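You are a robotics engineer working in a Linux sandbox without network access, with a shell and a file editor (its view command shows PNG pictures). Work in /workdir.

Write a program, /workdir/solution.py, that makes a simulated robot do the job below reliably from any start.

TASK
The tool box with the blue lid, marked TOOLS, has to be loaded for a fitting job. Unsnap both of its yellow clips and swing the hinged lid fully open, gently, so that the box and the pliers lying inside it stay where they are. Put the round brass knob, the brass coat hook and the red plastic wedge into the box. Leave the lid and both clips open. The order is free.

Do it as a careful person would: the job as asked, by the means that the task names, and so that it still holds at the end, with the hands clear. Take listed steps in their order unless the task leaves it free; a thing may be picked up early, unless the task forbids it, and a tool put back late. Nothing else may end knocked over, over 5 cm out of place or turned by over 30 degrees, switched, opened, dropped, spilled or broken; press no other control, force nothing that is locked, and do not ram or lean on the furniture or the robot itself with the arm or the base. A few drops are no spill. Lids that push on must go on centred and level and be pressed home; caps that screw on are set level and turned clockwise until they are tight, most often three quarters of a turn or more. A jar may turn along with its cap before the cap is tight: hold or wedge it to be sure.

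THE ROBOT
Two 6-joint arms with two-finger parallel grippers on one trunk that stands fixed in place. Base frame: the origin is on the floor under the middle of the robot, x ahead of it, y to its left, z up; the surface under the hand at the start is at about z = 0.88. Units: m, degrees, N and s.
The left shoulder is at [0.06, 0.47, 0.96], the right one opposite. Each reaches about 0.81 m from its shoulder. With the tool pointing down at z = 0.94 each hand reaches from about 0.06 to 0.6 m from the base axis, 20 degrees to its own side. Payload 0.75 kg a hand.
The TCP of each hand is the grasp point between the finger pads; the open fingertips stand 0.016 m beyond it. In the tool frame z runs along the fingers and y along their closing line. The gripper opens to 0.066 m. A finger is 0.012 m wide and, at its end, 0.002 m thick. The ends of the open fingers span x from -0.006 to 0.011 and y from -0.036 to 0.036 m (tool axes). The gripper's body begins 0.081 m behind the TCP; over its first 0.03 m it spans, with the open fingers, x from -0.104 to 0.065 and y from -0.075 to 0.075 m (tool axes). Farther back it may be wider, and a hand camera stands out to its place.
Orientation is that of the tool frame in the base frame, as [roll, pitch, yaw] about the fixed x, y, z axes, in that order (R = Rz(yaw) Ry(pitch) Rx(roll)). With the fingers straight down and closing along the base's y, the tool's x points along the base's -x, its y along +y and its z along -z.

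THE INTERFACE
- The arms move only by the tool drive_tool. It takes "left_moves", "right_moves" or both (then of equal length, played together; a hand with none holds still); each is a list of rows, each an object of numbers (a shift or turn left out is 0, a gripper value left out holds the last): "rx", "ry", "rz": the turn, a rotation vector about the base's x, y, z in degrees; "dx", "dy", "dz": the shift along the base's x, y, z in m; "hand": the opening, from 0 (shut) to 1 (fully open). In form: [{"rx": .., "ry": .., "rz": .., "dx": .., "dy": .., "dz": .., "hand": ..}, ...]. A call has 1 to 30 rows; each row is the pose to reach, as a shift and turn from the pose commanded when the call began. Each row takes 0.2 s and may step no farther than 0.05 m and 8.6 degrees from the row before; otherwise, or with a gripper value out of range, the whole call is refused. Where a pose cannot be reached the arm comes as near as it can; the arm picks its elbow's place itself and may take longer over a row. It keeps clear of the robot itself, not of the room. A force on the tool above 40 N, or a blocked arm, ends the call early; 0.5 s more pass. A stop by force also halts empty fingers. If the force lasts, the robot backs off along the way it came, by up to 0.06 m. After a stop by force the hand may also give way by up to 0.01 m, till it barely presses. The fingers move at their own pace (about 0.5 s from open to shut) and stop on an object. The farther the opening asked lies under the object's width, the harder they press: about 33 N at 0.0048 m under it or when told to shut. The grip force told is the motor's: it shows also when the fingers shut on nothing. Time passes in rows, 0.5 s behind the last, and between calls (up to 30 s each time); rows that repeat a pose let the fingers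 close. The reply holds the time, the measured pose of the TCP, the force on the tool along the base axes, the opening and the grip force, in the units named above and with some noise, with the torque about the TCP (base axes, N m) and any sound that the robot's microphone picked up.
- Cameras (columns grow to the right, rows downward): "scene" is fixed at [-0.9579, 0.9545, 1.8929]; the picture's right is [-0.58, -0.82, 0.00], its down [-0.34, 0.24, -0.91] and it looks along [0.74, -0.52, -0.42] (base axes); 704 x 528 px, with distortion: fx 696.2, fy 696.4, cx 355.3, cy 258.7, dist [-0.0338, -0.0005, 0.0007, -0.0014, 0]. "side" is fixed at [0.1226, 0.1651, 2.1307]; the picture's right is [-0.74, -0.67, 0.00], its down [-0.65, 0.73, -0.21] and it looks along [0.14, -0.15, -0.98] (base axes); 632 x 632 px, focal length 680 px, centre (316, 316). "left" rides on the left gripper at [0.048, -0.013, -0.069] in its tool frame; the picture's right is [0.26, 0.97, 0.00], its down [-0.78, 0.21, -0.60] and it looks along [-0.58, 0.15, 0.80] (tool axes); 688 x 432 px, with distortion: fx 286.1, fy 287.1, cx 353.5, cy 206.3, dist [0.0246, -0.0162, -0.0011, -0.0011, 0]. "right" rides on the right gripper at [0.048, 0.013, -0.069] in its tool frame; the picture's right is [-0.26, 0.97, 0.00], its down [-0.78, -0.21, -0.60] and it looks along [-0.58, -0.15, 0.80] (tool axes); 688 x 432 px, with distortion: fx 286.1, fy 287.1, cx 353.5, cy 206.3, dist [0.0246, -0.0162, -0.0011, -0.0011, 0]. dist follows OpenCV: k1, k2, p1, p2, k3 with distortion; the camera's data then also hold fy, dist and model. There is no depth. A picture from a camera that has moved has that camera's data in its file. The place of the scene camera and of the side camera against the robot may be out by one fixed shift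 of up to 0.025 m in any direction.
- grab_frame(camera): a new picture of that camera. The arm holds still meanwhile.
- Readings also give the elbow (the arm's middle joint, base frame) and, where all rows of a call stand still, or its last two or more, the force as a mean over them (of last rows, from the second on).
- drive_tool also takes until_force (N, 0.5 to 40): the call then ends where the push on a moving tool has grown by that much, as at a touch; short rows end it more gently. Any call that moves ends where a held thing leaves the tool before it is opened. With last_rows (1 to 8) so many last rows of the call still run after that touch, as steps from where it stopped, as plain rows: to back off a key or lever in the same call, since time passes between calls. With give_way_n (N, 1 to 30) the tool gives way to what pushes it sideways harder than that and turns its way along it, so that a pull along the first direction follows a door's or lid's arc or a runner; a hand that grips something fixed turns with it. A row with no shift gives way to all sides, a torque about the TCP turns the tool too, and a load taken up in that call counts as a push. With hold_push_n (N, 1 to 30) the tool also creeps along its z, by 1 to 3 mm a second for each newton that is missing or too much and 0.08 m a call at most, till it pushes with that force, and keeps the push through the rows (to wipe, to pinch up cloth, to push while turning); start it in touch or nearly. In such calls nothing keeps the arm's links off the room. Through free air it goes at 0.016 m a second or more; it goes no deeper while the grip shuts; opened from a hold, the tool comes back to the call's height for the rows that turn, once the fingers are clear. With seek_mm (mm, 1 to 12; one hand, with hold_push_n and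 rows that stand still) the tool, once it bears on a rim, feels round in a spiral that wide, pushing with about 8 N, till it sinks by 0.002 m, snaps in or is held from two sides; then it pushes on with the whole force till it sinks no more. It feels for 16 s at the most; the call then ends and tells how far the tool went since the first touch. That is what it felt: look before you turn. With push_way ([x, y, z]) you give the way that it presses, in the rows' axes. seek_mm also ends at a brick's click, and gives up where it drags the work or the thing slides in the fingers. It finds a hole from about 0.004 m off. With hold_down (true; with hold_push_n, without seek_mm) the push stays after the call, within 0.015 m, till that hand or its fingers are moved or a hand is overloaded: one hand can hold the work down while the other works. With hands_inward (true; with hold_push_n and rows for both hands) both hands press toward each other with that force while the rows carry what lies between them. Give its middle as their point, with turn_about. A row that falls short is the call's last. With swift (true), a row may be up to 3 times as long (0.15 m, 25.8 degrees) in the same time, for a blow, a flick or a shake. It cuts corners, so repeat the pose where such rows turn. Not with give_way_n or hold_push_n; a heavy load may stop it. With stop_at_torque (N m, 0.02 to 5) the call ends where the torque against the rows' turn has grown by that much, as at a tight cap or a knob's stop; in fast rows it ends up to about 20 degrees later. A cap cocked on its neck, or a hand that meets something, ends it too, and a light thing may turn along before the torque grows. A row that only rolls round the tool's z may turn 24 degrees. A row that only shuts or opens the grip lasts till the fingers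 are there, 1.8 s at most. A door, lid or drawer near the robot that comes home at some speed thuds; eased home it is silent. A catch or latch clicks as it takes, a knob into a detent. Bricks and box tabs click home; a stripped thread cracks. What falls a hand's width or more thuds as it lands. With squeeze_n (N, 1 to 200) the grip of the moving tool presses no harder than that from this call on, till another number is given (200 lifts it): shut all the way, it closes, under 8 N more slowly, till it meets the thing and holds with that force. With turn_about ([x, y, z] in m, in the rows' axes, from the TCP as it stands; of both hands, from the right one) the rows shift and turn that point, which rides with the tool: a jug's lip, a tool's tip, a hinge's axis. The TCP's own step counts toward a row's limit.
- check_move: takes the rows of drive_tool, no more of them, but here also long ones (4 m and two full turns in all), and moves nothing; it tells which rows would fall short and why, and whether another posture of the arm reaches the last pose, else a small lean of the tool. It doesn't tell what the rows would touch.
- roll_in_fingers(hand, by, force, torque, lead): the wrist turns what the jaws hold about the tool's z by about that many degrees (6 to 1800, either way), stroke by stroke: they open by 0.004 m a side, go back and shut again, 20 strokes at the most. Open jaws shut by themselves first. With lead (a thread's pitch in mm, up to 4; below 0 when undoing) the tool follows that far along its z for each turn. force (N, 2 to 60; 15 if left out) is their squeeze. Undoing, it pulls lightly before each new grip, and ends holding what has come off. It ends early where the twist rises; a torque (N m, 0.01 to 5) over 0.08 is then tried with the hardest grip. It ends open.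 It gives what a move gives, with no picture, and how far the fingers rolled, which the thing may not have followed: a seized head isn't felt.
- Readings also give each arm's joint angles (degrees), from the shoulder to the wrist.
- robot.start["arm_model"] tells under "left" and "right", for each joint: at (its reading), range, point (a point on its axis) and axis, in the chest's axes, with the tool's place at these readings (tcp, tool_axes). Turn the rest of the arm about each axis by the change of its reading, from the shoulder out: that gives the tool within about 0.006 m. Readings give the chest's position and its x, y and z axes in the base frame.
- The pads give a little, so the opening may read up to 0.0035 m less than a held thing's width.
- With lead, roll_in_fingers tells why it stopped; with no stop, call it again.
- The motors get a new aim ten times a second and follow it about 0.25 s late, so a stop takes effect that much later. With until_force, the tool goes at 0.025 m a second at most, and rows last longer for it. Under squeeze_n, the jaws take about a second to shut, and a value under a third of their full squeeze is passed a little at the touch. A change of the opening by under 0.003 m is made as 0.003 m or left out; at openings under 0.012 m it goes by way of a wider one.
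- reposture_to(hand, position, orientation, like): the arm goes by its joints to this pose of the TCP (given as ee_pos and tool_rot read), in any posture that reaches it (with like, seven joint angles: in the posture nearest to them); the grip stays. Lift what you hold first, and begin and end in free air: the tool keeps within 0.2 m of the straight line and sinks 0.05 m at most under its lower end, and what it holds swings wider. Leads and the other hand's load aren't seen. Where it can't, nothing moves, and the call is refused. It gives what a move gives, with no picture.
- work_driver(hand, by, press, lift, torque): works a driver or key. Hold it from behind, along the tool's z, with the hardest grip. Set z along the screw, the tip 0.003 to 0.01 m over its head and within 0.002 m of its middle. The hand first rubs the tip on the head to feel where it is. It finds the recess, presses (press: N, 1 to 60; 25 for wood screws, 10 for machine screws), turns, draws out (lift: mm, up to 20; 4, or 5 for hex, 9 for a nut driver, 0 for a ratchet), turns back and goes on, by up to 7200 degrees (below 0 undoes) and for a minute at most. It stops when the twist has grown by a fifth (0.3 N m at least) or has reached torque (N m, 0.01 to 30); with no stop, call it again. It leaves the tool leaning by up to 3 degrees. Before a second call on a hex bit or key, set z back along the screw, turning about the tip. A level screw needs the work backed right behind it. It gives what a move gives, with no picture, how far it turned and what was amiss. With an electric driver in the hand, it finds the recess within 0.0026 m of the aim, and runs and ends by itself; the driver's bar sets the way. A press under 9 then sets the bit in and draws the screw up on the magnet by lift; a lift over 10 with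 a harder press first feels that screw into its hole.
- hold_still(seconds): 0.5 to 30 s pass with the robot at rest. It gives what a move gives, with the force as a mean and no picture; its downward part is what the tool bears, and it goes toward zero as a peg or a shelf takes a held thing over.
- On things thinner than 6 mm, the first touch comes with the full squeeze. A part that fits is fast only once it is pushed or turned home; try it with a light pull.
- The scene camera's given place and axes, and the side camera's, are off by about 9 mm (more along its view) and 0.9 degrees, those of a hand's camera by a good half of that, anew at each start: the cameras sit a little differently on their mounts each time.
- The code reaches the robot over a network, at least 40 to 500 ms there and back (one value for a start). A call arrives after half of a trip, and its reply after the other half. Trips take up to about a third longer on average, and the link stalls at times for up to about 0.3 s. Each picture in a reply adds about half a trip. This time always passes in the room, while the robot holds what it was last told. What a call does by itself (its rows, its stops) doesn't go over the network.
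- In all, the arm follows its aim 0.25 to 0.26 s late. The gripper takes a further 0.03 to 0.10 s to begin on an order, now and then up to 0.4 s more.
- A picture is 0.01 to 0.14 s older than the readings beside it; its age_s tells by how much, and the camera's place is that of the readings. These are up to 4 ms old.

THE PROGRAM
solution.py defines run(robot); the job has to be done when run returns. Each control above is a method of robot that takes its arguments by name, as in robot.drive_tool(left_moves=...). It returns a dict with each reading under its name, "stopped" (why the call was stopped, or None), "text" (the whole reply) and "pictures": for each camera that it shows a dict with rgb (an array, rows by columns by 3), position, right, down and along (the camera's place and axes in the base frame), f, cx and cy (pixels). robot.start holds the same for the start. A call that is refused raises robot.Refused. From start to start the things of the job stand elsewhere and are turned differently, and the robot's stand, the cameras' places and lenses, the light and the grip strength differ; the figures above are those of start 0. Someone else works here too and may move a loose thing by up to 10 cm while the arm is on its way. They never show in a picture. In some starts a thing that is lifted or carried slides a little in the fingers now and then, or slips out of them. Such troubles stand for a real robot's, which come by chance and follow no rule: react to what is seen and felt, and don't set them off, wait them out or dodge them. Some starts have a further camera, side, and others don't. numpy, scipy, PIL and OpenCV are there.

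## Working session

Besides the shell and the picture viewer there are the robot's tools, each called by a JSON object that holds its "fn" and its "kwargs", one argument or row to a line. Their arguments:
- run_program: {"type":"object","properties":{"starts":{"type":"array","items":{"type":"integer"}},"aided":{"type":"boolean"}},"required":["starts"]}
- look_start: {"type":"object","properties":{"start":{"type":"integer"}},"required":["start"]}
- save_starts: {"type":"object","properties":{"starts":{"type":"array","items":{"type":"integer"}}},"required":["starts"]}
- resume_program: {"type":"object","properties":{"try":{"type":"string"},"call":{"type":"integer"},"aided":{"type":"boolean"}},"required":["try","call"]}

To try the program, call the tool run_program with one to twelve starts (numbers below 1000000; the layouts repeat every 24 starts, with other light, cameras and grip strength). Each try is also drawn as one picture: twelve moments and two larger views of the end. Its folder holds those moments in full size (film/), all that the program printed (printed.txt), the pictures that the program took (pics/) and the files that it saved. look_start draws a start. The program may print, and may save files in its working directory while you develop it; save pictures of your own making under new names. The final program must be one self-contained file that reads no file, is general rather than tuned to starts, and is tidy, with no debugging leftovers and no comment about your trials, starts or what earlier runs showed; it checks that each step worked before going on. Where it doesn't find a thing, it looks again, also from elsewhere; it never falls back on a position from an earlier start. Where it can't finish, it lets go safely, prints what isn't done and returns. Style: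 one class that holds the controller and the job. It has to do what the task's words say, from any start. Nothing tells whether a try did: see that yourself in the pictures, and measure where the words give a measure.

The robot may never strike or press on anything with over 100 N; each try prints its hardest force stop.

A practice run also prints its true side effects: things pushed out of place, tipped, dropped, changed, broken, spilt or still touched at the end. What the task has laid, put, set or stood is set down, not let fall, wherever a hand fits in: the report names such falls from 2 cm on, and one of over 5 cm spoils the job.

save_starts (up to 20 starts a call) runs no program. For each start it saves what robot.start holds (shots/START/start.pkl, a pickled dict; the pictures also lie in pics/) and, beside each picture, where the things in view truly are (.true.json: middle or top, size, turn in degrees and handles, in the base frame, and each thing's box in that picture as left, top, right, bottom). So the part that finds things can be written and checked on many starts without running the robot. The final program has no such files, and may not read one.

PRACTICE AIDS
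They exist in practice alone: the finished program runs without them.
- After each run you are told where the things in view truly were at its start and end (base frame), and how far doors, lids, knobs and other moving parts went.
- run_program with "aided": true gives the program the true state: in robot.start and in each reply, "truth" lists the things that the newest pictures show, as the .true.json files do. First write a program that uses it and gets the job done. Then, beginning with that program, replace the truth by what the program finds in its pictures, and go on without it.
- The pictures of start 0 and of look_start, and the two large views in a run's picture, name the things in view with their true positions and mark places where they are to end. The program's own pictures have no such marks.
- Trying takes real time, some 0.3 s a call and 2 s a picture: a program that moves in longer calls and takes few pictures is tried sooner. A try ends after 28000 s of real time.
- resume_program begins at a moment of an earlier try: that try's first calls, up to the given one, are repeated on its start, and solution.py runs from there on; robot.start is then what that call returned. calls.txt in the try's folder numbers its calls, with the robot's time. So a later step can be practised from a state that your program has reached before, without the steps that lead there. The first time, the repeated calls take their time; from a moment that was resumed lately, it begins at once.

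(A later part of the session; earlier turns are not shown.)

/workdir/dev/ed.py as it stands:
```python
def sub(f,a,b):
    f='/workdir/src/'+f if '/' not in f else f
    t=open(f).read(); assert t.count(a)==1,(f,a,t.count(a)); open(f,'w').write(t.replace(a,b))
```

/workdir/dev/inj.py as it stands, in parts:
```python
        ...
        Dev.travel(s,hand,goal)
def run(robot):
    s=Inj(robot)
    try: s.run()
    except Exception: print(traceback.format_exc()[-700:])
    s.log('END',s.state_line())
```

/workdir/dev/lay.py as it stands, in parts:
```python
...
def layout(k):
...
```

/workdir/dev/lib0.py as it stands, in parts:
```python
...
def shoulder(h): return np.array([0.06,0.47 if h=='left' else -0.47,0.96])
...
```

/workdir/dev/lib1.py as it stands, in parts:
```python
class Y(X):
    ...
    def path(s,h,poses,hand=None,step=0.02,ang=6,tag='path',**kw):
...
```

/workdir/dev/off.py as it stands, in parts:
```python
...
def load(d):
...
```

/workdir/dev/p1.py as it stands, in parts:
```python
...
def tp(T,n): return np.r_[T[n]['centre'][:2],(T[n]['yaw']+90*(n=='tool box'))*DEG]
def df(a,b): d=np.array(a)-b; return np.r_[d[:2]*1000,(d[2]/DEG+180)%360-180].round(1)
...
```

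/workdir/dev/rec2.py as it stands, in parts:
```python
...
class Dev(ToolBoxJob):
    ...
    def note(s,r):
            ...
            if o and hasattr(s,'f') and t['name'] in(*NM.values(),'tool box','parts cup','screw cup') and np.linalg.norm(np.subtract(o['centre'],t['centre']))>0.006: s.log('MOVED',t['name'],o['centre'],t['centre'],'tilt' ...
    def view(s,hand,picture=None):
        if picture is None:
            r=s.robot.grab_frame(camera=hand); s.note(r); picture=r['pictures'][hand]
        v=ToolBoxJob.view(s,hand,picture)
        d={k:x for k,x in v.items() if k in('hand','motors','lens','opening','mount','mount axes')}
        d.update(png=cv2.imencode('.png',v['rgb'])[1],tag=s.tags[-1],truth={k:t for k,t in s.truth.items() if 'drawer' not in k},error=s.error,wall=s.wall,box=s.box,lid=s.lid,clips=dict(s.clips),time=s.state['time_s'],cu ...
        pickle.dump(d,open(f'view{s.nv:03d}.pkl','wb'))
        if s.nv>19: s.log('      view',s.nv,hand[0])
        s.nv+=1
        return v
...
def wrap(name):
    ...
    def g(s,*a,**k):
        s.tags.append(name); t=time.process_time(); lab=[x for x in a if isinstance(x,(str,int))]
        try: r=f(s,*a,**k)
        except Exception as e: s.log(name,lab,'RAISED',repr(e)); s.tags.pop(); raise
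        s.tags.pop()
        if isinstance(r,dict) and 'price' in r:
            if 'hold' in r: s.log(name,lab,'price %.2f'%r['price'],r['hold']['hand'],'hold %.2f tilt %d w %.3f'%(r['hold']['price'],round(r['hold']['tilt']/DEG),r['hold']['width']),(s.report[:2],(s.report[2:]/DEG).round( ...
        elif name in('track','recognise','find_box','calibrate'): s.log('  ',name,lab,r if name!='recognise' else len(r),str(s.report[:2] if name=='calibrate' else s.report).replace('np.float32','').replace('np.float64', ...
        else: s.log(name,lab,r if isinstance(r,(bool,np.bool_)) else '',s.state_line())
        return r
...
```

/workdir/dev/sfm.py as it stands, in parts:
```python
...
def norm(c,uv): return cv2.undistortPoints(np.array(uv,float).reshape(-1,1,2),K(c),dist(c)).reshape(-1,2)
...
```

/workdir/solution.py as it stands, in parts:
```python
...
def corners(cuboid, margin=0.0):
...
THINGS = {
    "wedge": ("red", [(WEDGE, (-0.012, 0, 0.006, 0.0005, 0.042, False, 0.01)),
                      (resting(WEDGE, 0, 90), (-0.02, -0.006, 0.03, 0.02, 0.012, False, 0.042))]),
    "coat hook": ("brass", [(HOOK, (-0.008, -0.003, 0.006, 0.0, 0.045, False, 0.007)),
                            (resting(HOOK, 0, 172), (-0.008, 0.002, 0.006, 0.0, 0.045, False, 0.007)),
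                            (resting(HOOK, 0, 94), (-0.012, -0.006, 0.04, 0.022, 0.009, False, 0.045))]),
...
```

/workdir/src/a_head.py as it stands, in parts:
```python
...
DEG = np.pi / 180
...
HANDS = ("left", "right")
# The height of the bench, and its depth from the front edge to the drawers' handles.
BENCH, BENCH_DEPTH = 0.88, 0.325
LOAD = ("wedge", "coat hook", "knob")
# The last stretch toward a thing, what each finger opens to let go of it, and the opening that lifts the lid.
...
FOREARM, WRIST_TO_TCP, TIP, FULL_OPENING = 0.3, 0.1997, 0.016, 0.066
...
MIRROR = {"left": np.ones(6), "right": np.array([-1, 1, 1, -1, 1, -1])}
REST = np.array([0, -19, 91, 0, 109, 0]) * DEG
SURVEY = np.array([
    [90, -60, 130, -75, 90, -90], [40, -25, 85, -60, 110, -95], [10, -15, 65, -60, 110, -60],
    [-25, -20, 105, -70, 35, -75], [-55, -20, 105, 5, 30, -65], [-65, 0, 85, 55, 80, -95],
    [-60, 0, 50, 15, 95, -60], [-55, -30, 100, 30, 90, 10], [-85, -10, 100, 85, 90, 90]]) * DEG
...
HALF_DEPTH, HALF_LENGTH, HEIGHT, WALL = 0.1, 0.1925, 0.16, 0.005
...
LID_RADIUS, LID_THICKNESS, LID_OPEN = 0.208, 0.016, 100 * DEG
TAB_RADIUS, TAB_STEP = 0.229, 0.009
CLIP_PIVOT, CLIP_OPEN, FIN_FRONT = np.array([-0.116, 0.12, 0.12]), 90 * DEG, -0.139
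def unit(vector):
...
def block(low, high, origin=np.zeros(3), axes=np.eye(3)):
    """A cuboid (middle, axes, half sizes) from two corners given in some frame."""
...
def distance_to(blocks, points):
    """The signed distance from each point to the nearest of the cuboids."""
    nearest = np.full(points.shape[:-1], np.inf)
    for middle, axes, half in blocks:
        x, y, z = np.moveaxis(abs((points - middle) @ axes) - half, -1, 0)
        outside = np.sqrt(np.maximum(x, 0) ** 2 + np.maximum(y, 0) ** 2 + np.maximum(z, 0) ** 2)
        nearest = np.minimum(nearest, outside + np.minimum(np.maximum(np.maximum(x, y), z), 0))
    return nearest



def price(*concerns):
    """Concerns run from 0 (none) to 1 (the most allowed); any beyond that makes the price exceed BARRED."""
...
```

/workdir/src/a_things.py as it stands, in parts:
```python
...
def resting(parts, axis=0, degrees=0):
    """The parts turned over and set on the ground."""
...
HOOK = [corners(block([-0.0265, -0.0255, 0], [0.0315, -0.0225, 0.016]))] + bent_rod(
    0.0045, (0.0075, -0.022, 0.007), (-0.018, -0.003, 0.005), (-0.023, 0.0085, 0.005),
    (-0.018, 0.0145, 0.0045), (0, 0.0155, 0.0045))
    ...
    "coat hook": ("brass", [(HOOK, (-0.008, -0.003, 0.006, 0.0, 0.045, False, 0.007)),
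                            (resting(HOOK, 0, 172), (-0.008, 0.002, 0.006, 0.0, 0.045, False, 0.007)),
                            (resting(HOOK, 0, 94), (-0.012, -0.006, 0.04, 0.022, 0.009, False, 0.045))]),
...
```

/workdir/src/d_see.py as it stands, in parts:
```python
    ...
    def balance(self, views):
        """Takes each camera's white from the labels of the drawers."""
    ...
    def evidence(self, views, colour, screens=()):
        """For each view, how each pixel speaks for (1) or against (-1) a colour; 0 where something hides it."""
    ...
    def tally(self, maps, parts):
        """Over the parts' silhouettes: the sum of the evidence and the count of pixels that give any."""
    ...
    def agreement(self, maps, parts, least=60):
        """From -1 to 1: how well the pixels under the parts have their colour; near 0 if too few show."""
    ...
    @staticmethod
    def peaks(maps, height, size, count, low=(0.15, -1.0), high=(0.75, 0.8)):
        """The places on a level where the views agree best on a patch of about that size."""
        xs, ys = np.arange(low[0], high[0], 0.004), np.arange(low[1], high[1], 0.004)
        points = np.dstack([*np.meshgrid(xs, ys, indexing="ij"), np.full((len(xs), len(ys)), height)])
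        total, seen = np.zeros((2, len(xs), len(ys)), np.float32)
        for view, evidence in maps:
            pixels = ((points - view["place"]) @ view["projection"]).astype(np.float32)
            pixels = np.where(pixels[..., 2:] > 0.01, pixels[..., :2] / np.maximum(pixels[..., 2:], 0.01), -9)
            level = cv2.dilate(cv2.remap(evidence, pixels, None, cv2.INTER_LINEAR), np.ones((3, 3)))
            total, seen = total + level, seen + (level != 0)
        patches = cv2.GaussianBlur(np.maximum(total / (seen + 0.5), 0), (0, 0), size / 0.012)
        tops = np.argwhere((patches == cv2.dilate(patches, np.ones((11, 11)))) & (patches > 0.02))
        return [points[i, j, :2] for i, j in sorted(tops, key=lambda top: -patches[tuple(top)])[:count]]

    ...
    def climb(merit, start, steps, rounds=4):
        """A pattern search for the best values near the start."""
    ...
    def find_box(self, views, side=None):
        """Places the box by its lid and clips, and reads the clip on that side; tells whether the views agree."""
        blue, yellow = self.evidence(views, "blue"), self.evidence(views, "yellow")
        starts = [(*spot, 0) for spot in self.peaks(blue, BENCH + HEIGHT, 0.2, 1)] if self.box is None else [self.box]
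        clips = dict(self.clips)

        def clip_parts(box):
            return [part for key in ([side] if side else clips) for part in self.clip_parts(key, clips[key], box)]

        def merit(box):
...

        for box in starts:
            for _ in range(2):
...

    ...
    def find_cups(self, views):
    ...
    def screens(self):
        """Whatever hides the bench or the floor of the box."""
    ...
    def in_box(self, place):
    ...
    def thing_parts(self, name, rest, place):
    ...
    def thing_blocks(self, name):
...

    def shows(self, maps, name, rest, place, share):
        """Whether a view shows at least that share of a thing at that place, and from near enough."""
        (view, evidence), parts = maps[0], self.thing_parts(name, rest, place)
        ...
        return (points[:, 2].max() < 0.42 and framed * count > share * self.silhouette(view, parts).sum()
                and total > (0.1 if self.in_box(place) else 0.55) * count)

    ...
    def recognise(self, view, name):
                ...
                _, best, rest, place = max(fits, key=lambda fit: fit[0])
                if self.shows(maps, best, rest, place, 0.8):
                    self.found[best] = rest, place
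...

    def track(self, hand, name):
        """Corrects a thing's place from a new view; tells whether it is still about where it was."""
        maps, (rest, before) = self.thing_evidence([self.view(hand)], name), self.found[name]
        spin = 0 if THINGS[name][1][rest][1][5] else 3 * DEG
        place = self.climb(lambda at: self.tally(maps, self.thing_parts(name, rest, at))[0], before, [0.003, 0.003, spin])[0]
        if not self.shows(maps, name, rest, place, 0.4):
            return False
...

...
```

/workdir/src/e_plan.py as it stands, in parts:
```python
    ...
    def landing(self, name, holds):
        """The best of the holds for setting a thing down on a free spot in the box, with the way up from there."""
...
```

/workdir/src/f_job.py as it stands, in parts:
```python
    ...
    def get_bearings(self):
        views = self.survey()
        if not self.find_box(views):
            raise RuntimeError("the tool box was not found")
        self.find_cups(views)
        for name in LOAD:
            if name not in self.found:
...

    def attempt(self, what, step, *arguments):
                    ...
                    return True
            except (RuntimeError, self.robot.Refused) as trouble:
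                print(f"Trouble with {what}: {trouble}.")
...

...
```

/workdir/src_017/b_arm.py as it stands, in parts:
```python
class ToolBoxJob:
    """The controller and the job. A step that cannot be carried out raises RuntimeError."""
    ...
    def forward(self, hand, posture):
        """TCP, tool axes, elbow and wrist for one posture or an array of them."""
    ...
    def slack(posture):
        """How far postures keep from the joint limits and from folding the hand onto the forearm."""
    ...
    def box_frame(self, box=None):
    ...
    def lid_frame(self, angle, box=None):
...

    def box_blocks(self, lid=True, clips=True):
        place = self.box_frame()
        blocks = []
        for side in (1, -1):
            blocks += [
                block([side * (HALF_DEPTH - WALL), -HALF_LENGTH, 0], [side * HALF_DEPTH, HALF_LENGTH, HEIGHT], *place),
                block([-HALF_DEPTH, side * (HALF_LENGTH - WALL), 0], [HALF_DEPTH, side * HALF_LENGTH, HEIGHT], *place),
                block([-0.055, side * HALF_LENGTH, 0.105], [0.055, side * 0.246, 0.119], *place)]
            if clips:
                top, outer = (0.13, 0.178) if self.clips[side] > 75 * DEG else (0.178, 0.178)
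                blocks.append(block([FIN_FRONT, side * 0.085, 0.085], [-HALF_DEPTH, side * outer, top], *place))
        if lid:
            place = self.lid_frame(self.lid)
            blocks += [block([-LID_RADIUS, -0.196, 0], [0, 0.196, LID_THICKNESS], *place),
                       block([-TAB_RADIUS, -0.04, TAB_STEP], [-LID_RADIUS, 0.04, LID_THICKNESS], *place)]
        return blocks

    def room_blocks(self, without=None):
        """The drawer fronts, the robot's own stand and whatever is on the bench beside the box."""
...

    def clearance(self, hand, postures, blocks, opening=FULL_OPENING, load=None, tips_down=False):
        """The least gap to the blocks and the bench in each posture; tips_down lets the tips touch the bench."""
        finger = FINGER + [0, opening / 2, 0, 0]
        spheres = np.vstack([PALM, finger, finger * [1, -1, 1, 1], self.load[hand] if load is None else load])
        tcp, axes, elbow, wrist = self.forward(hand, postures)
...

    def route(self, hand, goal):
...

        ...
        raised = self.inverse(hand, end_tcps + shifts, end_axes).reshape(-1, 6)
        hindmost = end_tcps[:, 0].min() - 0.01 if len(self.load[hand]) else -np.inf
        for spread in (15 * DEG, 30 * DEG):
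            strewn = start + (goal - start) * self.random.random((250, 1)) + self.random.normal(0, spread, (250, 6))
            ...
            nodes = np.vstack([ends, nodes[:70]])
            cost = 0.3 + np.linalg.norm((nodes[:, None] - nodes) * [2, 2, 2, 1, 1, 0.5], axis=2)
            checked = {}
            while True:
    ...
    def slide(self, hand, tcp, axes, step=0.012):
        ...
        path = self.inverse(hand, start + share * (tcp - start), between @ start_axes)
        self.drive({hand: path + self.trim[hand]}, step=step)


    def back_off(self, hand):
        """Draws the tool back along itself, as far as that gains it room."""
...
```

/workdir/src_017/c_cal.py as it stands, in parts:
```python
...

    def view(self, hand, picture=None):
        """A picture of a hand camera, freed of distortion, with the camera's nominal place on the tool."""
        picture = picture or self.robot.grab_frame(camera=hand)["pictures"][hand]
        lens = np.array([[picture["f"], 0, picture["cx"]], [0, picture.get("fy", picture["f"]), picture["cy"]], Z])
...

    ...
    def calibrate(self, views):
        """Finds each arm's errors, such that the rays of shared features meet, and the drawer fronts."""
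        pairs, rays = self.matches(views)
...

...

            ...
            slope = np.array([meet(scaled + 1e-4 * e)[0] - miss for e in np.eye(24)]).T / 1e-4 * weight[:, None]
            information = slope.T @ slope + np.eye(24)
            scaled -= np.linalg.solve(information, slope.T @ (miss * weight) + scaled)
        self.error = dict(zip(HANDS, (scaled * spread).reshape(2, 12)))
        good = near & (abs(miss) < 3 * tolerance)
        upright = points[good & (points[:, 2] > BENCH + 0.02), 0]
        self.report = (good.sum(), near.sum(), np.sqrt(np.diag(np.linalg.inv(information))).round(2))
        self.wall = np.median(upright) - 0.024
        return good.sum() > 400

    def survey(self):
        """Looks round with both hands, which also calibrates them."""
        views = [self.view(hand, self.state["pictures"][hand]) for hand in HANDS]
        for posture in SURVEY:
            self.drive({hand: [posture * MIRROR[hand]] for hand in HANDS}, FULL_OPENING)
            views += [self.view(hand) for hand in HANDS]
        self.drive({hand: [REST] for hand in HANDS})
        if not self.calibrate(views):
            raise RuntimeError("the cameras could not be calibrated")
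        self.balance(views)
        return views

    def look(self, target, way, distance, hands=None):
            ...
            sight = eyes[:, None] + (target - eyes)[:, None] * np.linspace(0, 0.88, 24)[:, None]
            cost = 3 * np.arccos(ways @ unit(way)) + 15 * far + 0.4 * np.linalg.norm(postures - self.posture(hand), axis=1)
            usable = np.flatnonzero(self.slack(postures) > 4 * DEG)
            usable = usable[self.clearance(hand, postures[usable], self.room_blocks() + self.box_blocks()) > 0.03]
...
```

View /workdir/dev/m1.png

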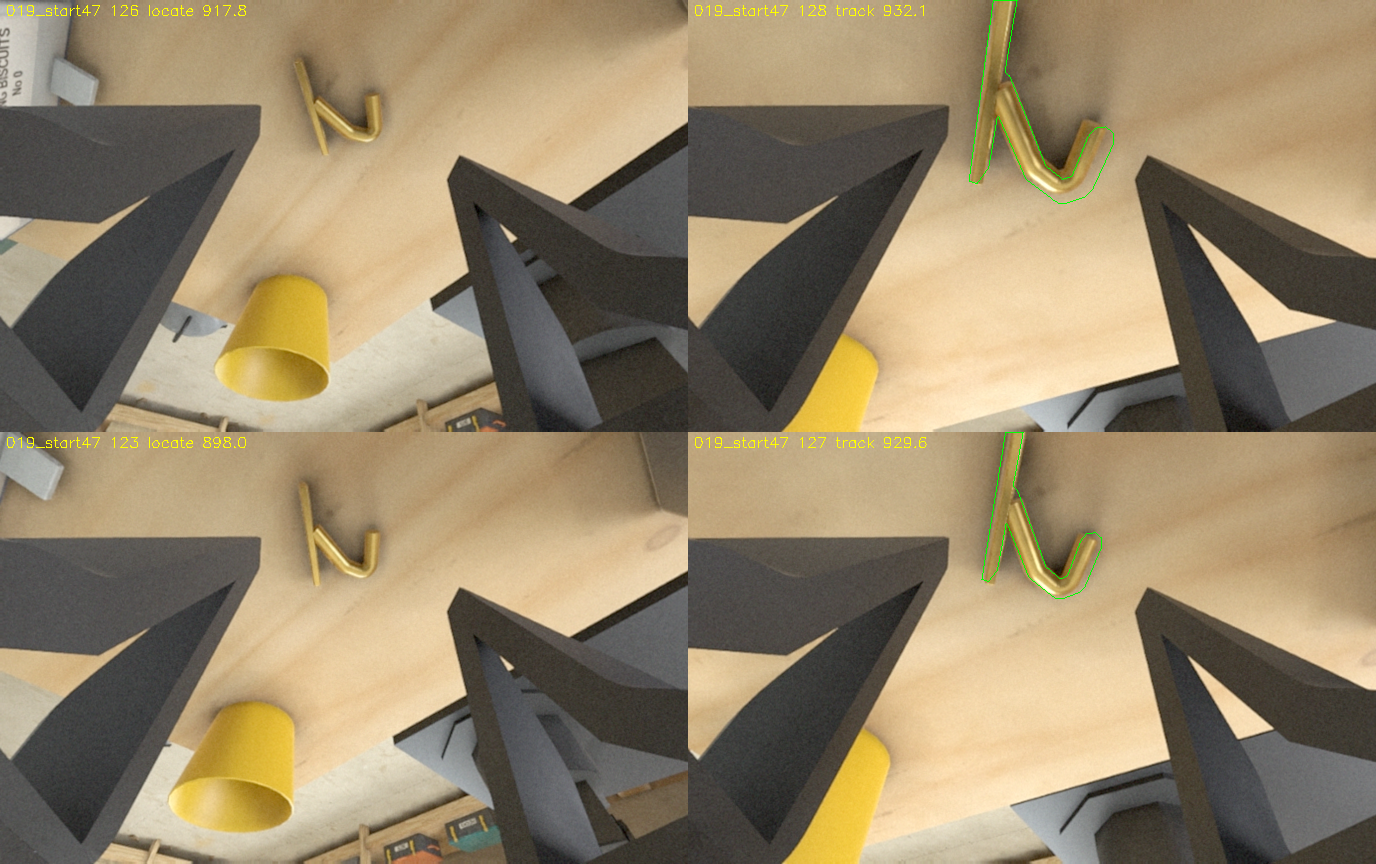

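```bash
cd /workdir && cat > /tmp/e.py <<'E'
import sys; sys.path.insert(0,'/workdir/dev')
from ed import sub
sub('a_things.py','(resting(HOOK, 0, 172), (-0.008, 0.002,','([part * [1, -1, 1] for part in HOOK], (-0.008, 0.003,')
sub('d_see.py','''    def shows(self, maps, name, rest, place, share):
        """Whether a view shows at least that share of a thing at that place, and from near enough."""''',
'''    def shows(self, maps, name, rest, place, share, agreement):
        """Whether a view shows that share of a thing at a place, from near enough and with that agreement."""''')
sub('d_see.py','(0.1 if self.in_box(place) else 0.55) * count','(0.1 if self.in_box(place) else agreement) * count')
sub('d_see.py','self.shows(maps, best, rest, place, 0.8)','self.shows(maps, best, rest, place, share=0.8, agreement=0.55)')
sub('d_see.py','self.shows(maps, name, rest, place, 0.4)','self.shows(maps, name, rest, place, share=0.4, agreement=0.3)')
sub('b_arm.py','''        hindmost = end_tcps[:, 0].min() - 0.01 if len(self.load[hand]) else -np.inf
''','''        # A load is kept over the bench, and low.
        hindmost, ceiling = (end_tcps[:, 0].min() - 0.01, end_tcps[:, 2].max()) if len(self.load[hand]) else (-9, 9)
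''')
sub('b_arm.py','''            cost = 0.3 + np.linalg.norm((nodes[:, None] - nodes) * [2, 2, 2, 1, 1, 0.5], axis=2)
''','''            toll = 0.15 + 5 * np.maximum(self.forward(hand, nodes)[0][:, 2] - ceiling, 0)
            cost = toll[:, None] + toll + np.linalg.norm((nodes[:, None] - nodes) * [2, 2, 2, 1, 1, 0.5], axis=2)
''')
E
python3 /tmp/e.py; cat > dev/r4.py <<'E'
from p1 import *
for d in('runs/019_start47','runs/019_start45'):
    s,V=load(d); out=[]
    for v in V:
        if v['tag']=='track' and v['found'].get('coat hook',(0,))[0]==1 and len(out)<6:
            s.box=v['box']; s.lid=v['lid']; s.clips=v['clips']; s.cups=v['cups']; s.found=dict(v['found']); s.white=v['white']; s.view=lambda h:v
            r=s.track(v['hand'],'coat hook'); out.append((r,s.report[2:],df(s.found['coat hook'][1],tp(v['truth'],'coat hook')).tolist()))
    print(out)
# survey clearance
from lay import layout
rng=np.random.default_rng(0)
for sc in(0,4):
  out=[]
  for k in(0,3,8,10,16):
    s,T=layout(k); s.lid=0; s.clips={1:0,-1:0}; B=s.room_blocks()+s.box_blocks(); g=[];sl=[]
    for it in range(10 if sc else 1):
      for h in HANDS:
        P=np.vstack([REST,(SURVEY+rng.uniform(-sc,sc,SURVEY.shape)*DEG)*MIRROR[h],REST]); P=np.vstack([np.linspace(a,b,20) for a,b in zip(P,P[1:])])
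        g.append(s.clearance(h,P,B).min()); sl.append(s.slack(P).min()/DEG)
    out.append((round(min(g),3),round(min(sl))))
  print(sc,np.array(out).tolist())
E
OMP_NUM_THREADS=1 python3 dev/r4.py; for f in runs/01[4578]*/log.txt; do awk -v f=$f '/ take /{t=1} /MOVED/&&!t{print f,$0}' $f; done | cut -c1-150
```

```text
[(np.True_, (np.float64(0.91), np.float64(1.0)), [-11.6, 1.3, -0.5]), (np.True_, (np.float64(0.86), np.float64(0.99)), [-12.4, 1.0, -0.1]), (np.True_, (np.float64(0.89), np.float64(0.99)), [-11.8, 1.2, 0.2]), (np.True_, (np.float64(0.87), np.float64(0.99)), [-12.1, 1.2, -0.1]), (np.True_, (np.float64(0.89), np.float64(0.99)), [-11.7, 1.4, -0.5]), (np.True_, (np.float64(0.86), np.float64(1.0)), [-12.0, 1.4, -0.9])]
[(np.True_, (np.float64(0.86), np.float64(1.0)), [2.7, -4.2, -1.5]), (np.True_, (np.float64(0.98), np.float64(1.0)), [1.9, -1.4, 0.1]), (np.True_, (np.float64(0.98), np.float64(1.0)), [1.5, -0.7, -0.2]), (np.True_, (np.float64(0.87), np.float64(0.9)), [7.4, -4.1, -0.3])]
0 [[0.073, 10.0], [0.073, 10.0], [0.073, 10.0], [0.077, 10.0], [0.073, 10.0]]
4 [[0.048, 6.0], [0.048, 6.0], [0.03, 6.0], [0.048, 6.0], [0.054, 6.0]]
```

```bash
cd /workdir && cp -r src src_019 && cat > /tmp/e.py <<'E'
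import sys,re; sys.path.insert(0,'/workdir/dev')
from ed import sub
for f in('c_cal.py','d_see.py','e_plan.py'):
    p='/workdir/src/'+f; t=open(p).read(); open(p,'w').write(re.sub(r' *self\.report = .*\n','',t))
sub('c_cal.py','''    def view(self, hand, picture=None):''','''    def view(self, hand):''')
sub('c_cal.py','picture = picture or self.robot','picture = self.robot')
sub('c_cal.py','''            information = slope.T @ slope + np.eye(24)
            scaled -= np.linalg.solve(information, slope.T''','''            scaled -= np.linalg.solve(slope.T @ slope + np.eye(24), slope.T''')
sub('c_cal.py','''        """Finds each arm's errors, such that the rays of shared features meet, and the drawer fronts."""''',
'''        """Finds each arm's errors, such that shared features' rays meet, and the drawers; tells whether it did."""''')
sub('c_cal.py','''        upright = points[good & (points[:, 2] > BENCH + 0.02), 0]
        self.wall = np.median(upright) - 0.024
''','''        self.wall = np.median(points[good & (points[:, 2] > BENCH + 0.02), 0]) - HANDLE_DEPTH
''')
sub('c_cal.py','''    def survey(self):
        """Looks round with both hands, which also calibrates them."""
        views = [self.view(hand, self.state["pictures"][hand]) for hand in HANDS]
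        for posture in SURVEY:
''','''    def survey(self, scatter):
        """Looks round with both hands, from postures that stray from the usual ones by up to that angle."""
        views = [self.view(hand) for hand in HANDS]
        for posture in SURVEY + self.random.uniform(-scatter, scatter, SURVEY.shape):
''')
sub('c_cal.py','''        if not self.calibrate(views):
            raise RuntimeError("the cameras could not be calibrated")
        self.balance(views)
''','')
sub('c_cal.py','''            cost = 3 * np.arccos(ways @ unit(way)) + 15 * far + 0.4 * np.linalg.norm(postures - self.posture(hand), axis=1)
''','''            effort = np.linalg.norm(postures - self.posture(hand), axis=1)
            cost = 3 * np.arccos(ways @ unit(way)) + 15 * far + 0.4 * effort
''')
sub('f_job.py','''        views = self.survey()
        if not self.find_box(views):
            raise RuntimeError("the tool box was not found")
        self.find_cups(views)
''','''        """Calibrates the arms, and finds the box and what stands and lies round it."""
        for scatter in (0, 3 * DEG, 3 * DEG):
            views = self.survey(scatter)
            if self.calibrate(views):
                self.balance(views)
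                if self.find_box(views):
                    break
        else:
            raise RuntimeError("the tool box was not found")
        self.find_cups(views)
''')
sub('f_job.py','except (RuntimeError, self.robot.Refused) as trouble:','except Exception as trouble:')
sub('a_head.py','''# The height of the bench, and its depth from the front edge to the drawers' handles.
BENCH, BENCH_DEPTH = 0.88, 0.325
''','''# The bench's height, its depth from the front edge to the drawers' handles, and how far those stand out.
BENCH, BENCH_DEPTH, HANDLE_DEPTH = 0.88, 0.325, 0.024
''')
sub('a_head.py','''    return nearest



def price''','''    return nearest


def price''')
sub('b_arm.py','''step=step)


    def back_off''','''step=step)

    def back_off''')
sub('b_arm.py','''    def box_blocks(self, lid=True, clips=True):
        place = self.box_frame()
        blocks = []
        for side in (1, -1):
''','''    def box_blocks(self):
        """The walls, handles, clips and lid of the box."""
        place, blocks = self.box_frame(), []
        for side in (1, -1):
            clip_top = 0.13 if self.clips[side] > 75 * DEG else 0.178
''')
sub('b_arm.py','''                block([-0.055, side * HALF_LENGTH, 0.105], [0.055, side * 0.246, 0.119], *place)]
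            if clips:
                top, outer = (0.13, 0.178) if self.clips[side] > 75 * DEG else (0.178, 0.178)
                blocks.append(block([FIN_FRONT, side * 0.085, 0.085], [-HALF_DEPTH, side * outer, top], *place))
        if lid:
            place = self.lid_frame(self.lid)
            blocks += [block([-LID_RADIUS, -0.196, 0], [0, 0.196, LID_THICKNESS], *place),
                       block([-TAB_RADIUS, -0.04, TAB_STEP], [-LID_RADIUS, 0.04, LID_THICKNESS], *place)]
        return blocks
''','''                block([-0.055, side * HALF_LENGTH, 0.105], [0.055, side * 0.246, 0.119], *place),
                block([FIN_FRONT, side * 0.085, 0.085], [-HALF_DEPTH, side * 0.178, clip_top], *place)]
        place = self.lid_frame(self.lid)
        return blocks + [block([-LID_RADIUS, -0.196, 0], [0, 0.196, LID_THICKNESS], *place),
                         block([-TAB_RADIUS, -0.04, TAB_STEP], [-LID_RADIUS, 0.04, LID_THICKNESS], *place)]
''')
sub('b_arm.py','opening=FULL_OPENING, load=None, tips_down','opening=FULL_OPENING, tips_down')
sub('b_arm.py','self.load[hand] if load is None else load]','self.load[hand]]')
sub('d_see.py','''        starts = [(*spot, 0) for spot in self.peaks(blue, BENCH + HEIGHT, 0.2, 1)] if self.box is None else [self.box]
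''','''        starts = [self.box] if side else [(*spot, 0) for spot in self.peaks(blue, BENCH + HEIGHT, 0.2, 2)]
''')
sub('d_see.py','''    def peaks(maps, height, size, count, low=(0.15, -1.0), high=(0.75, 0.8)):''','''    def peaks(maps, height, size, count):''')
sub('d_see.py','np.arange(low[0], high[0], 0.004), np.arange(low[1], high[1], 0.004)','np.arange(0.15, 0.75, 0.004), np.arange(-1.0, 0.8, 0.004)')
open('/workdir/src/g_run.py','w').write('''

def run(robot):
    ToolBoxJob(robot).run()
''')
E
python3 /tmp/e.py; cat src/*.py | awk 'length>120{print NR": "length": "$0}'; python3 -m pyflakes --version 2>&1 | head -1; python3 -m pycodestyle --version 2>&1 | head -1
```

```text
706: 121:         others = [corners(cuboid, 0.004) for other in self.found if other != name for cuboid in self.thing_blocks(other)]
727: 125:         place = self.climb(lambda at: self.tally(maps, self.thing_parts(name, rest, at))[0], before, [0.003, 0.003, spin])[0]
801: 123:             leaning = (unit(np.cross(Z, self.shoulder[hand] - tcp)) * lean[:, None])[:, None] * [[0], [0], [0], [0.5], [1]]
863: 121:             plans += [dict(move, price=move["price"] + self.landing(name, holds)["price"]) for move, holds in onward[:2]]
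989: 121:         self.found[name] = self.found[name][0], np.r_[(tcp - axes @ hold["tcp"])[:2], np.arctan2(axes[1, 0], axes[0, 0])]
python3.13: No module named pyflakes
python3.13: No module named pycodestyle
```

```bash
cd /workdir && cat > /tmp/e.py <<'E'
import sys,re; sys.path.insert(0,'/workdir/dev')
from ed import sub
sub('d_see.py','''        others = [corners(cuboid, 0.004) for other in self.found if other != name for cuboid in self.thing_blocks(other)]
        return self.evidence(views, THINGS[name][0], self.screens() + others)
''','''        others = [cuboid for other in self.found if other != name for cuboid in self.thing_blocks(other)]
        return self.evidence(views, THINGS[name][0], self.screens() + [corners(cuboid, 0.004) for cuboid in others])
''')
sub('d_see.py','''        spin = 0 if THINGS[name][1][rest][1][5] else 3 * DEG
        place = self.climb(lambda at: self.tally(maps, self.thing_parts(name, rest, at))[0], before, [0.003, 0.003, spin])[0]
''','''        steps = [0.003, 0.003, 0 if THINGS[name][1][rest][1][5] else 3 * DEG]
        place = self.climb(lambda at: self.tally(maps, self.thing_parts(name, rest, at))[0], before, steps)[0]
''')
sub('e_plan.py','''            leaning = (unit(np.cross(Z, self.shoulder[hand] - tcp)) * lean[:, None])[:, None] * [[0], [0], [0], [0.5], [1]]
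''','''            leaning = unit(np.cross(Z, self.shoulder[hand] - tcp)) * lean[:, None]
            leaning = leaning[:, None] * [[0], [0], [0], [0.5], [1]]
''')
sub('e_plan.py','''            plans += [dict(move, price=move["price"] + self.landing(name, holds)["price"]) for move, holds in onward[:2]]
''','''            for move, holds in onward[:2]:
                plans.append(dict(move, price=move["price"] + self.landing(name, holds)["price"]))
''')
sub('f_job.py','''        self.found[name] = self.found[name][0], np.r_[(tcp - axes @ hold["tcp"])[:2], np.arctan2(axes[1, 0], axes[0, 0])]
''','''        place = np.r_[(tcp - axes @ hold["tcp"])[:2], np.arctan2(axes[1, 0], axes[0, 0])]
        self.found[name] = self.found[name][0], place
''')
sub('/workdir/dev/rec2.py','''(s.report[:2],(s.report[2:]/DEG).round()) if name=='landing' else''','''r['tcps'][0].round(3) if name=='landing' else''')
sub('/workdir/dev/rec2.py','''str(s.report[:2] if name=='calibrate' else s.report)''','''str(s.report)''')
sub('/workdir/dev/rec2.py','''    def view(s,hand,picture=None):
        if picture is None:
            r=s.robot.grab_frame(camera=hand); s.note(r); picture=r['pictures'][hand]
        v=ToolBoxJob.view(s,hand,picture)
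''','''    def shows(s,maps,name,rest,place,**k):
        t,c=s.tally(maps,s.thing_parts(name,rest,place)); s.report=name,rest,round(float(t/max(c,1)),2),int(c); return ToolBoxJob.shows(s,maps,name,rest,place,**k)
    def view(s,hand):
        rb=s.robot
        class P:
            def grab_frame(_,**k): r=rb.grab_frame(**k); s.note(r); return r
        s.robot=P()
        try: v=ToolBoxJob.view(s,hand)
        finally: s.robot=rb
''')
E
python3 /tmp/e.py; cat src/*.py dev/rec2.py > solution.py; python3 -c "import ast;ast.parse(open('solution.py').read())"; cat src/*.py | awk 'length>120' | wc -l
```

```text
0
```

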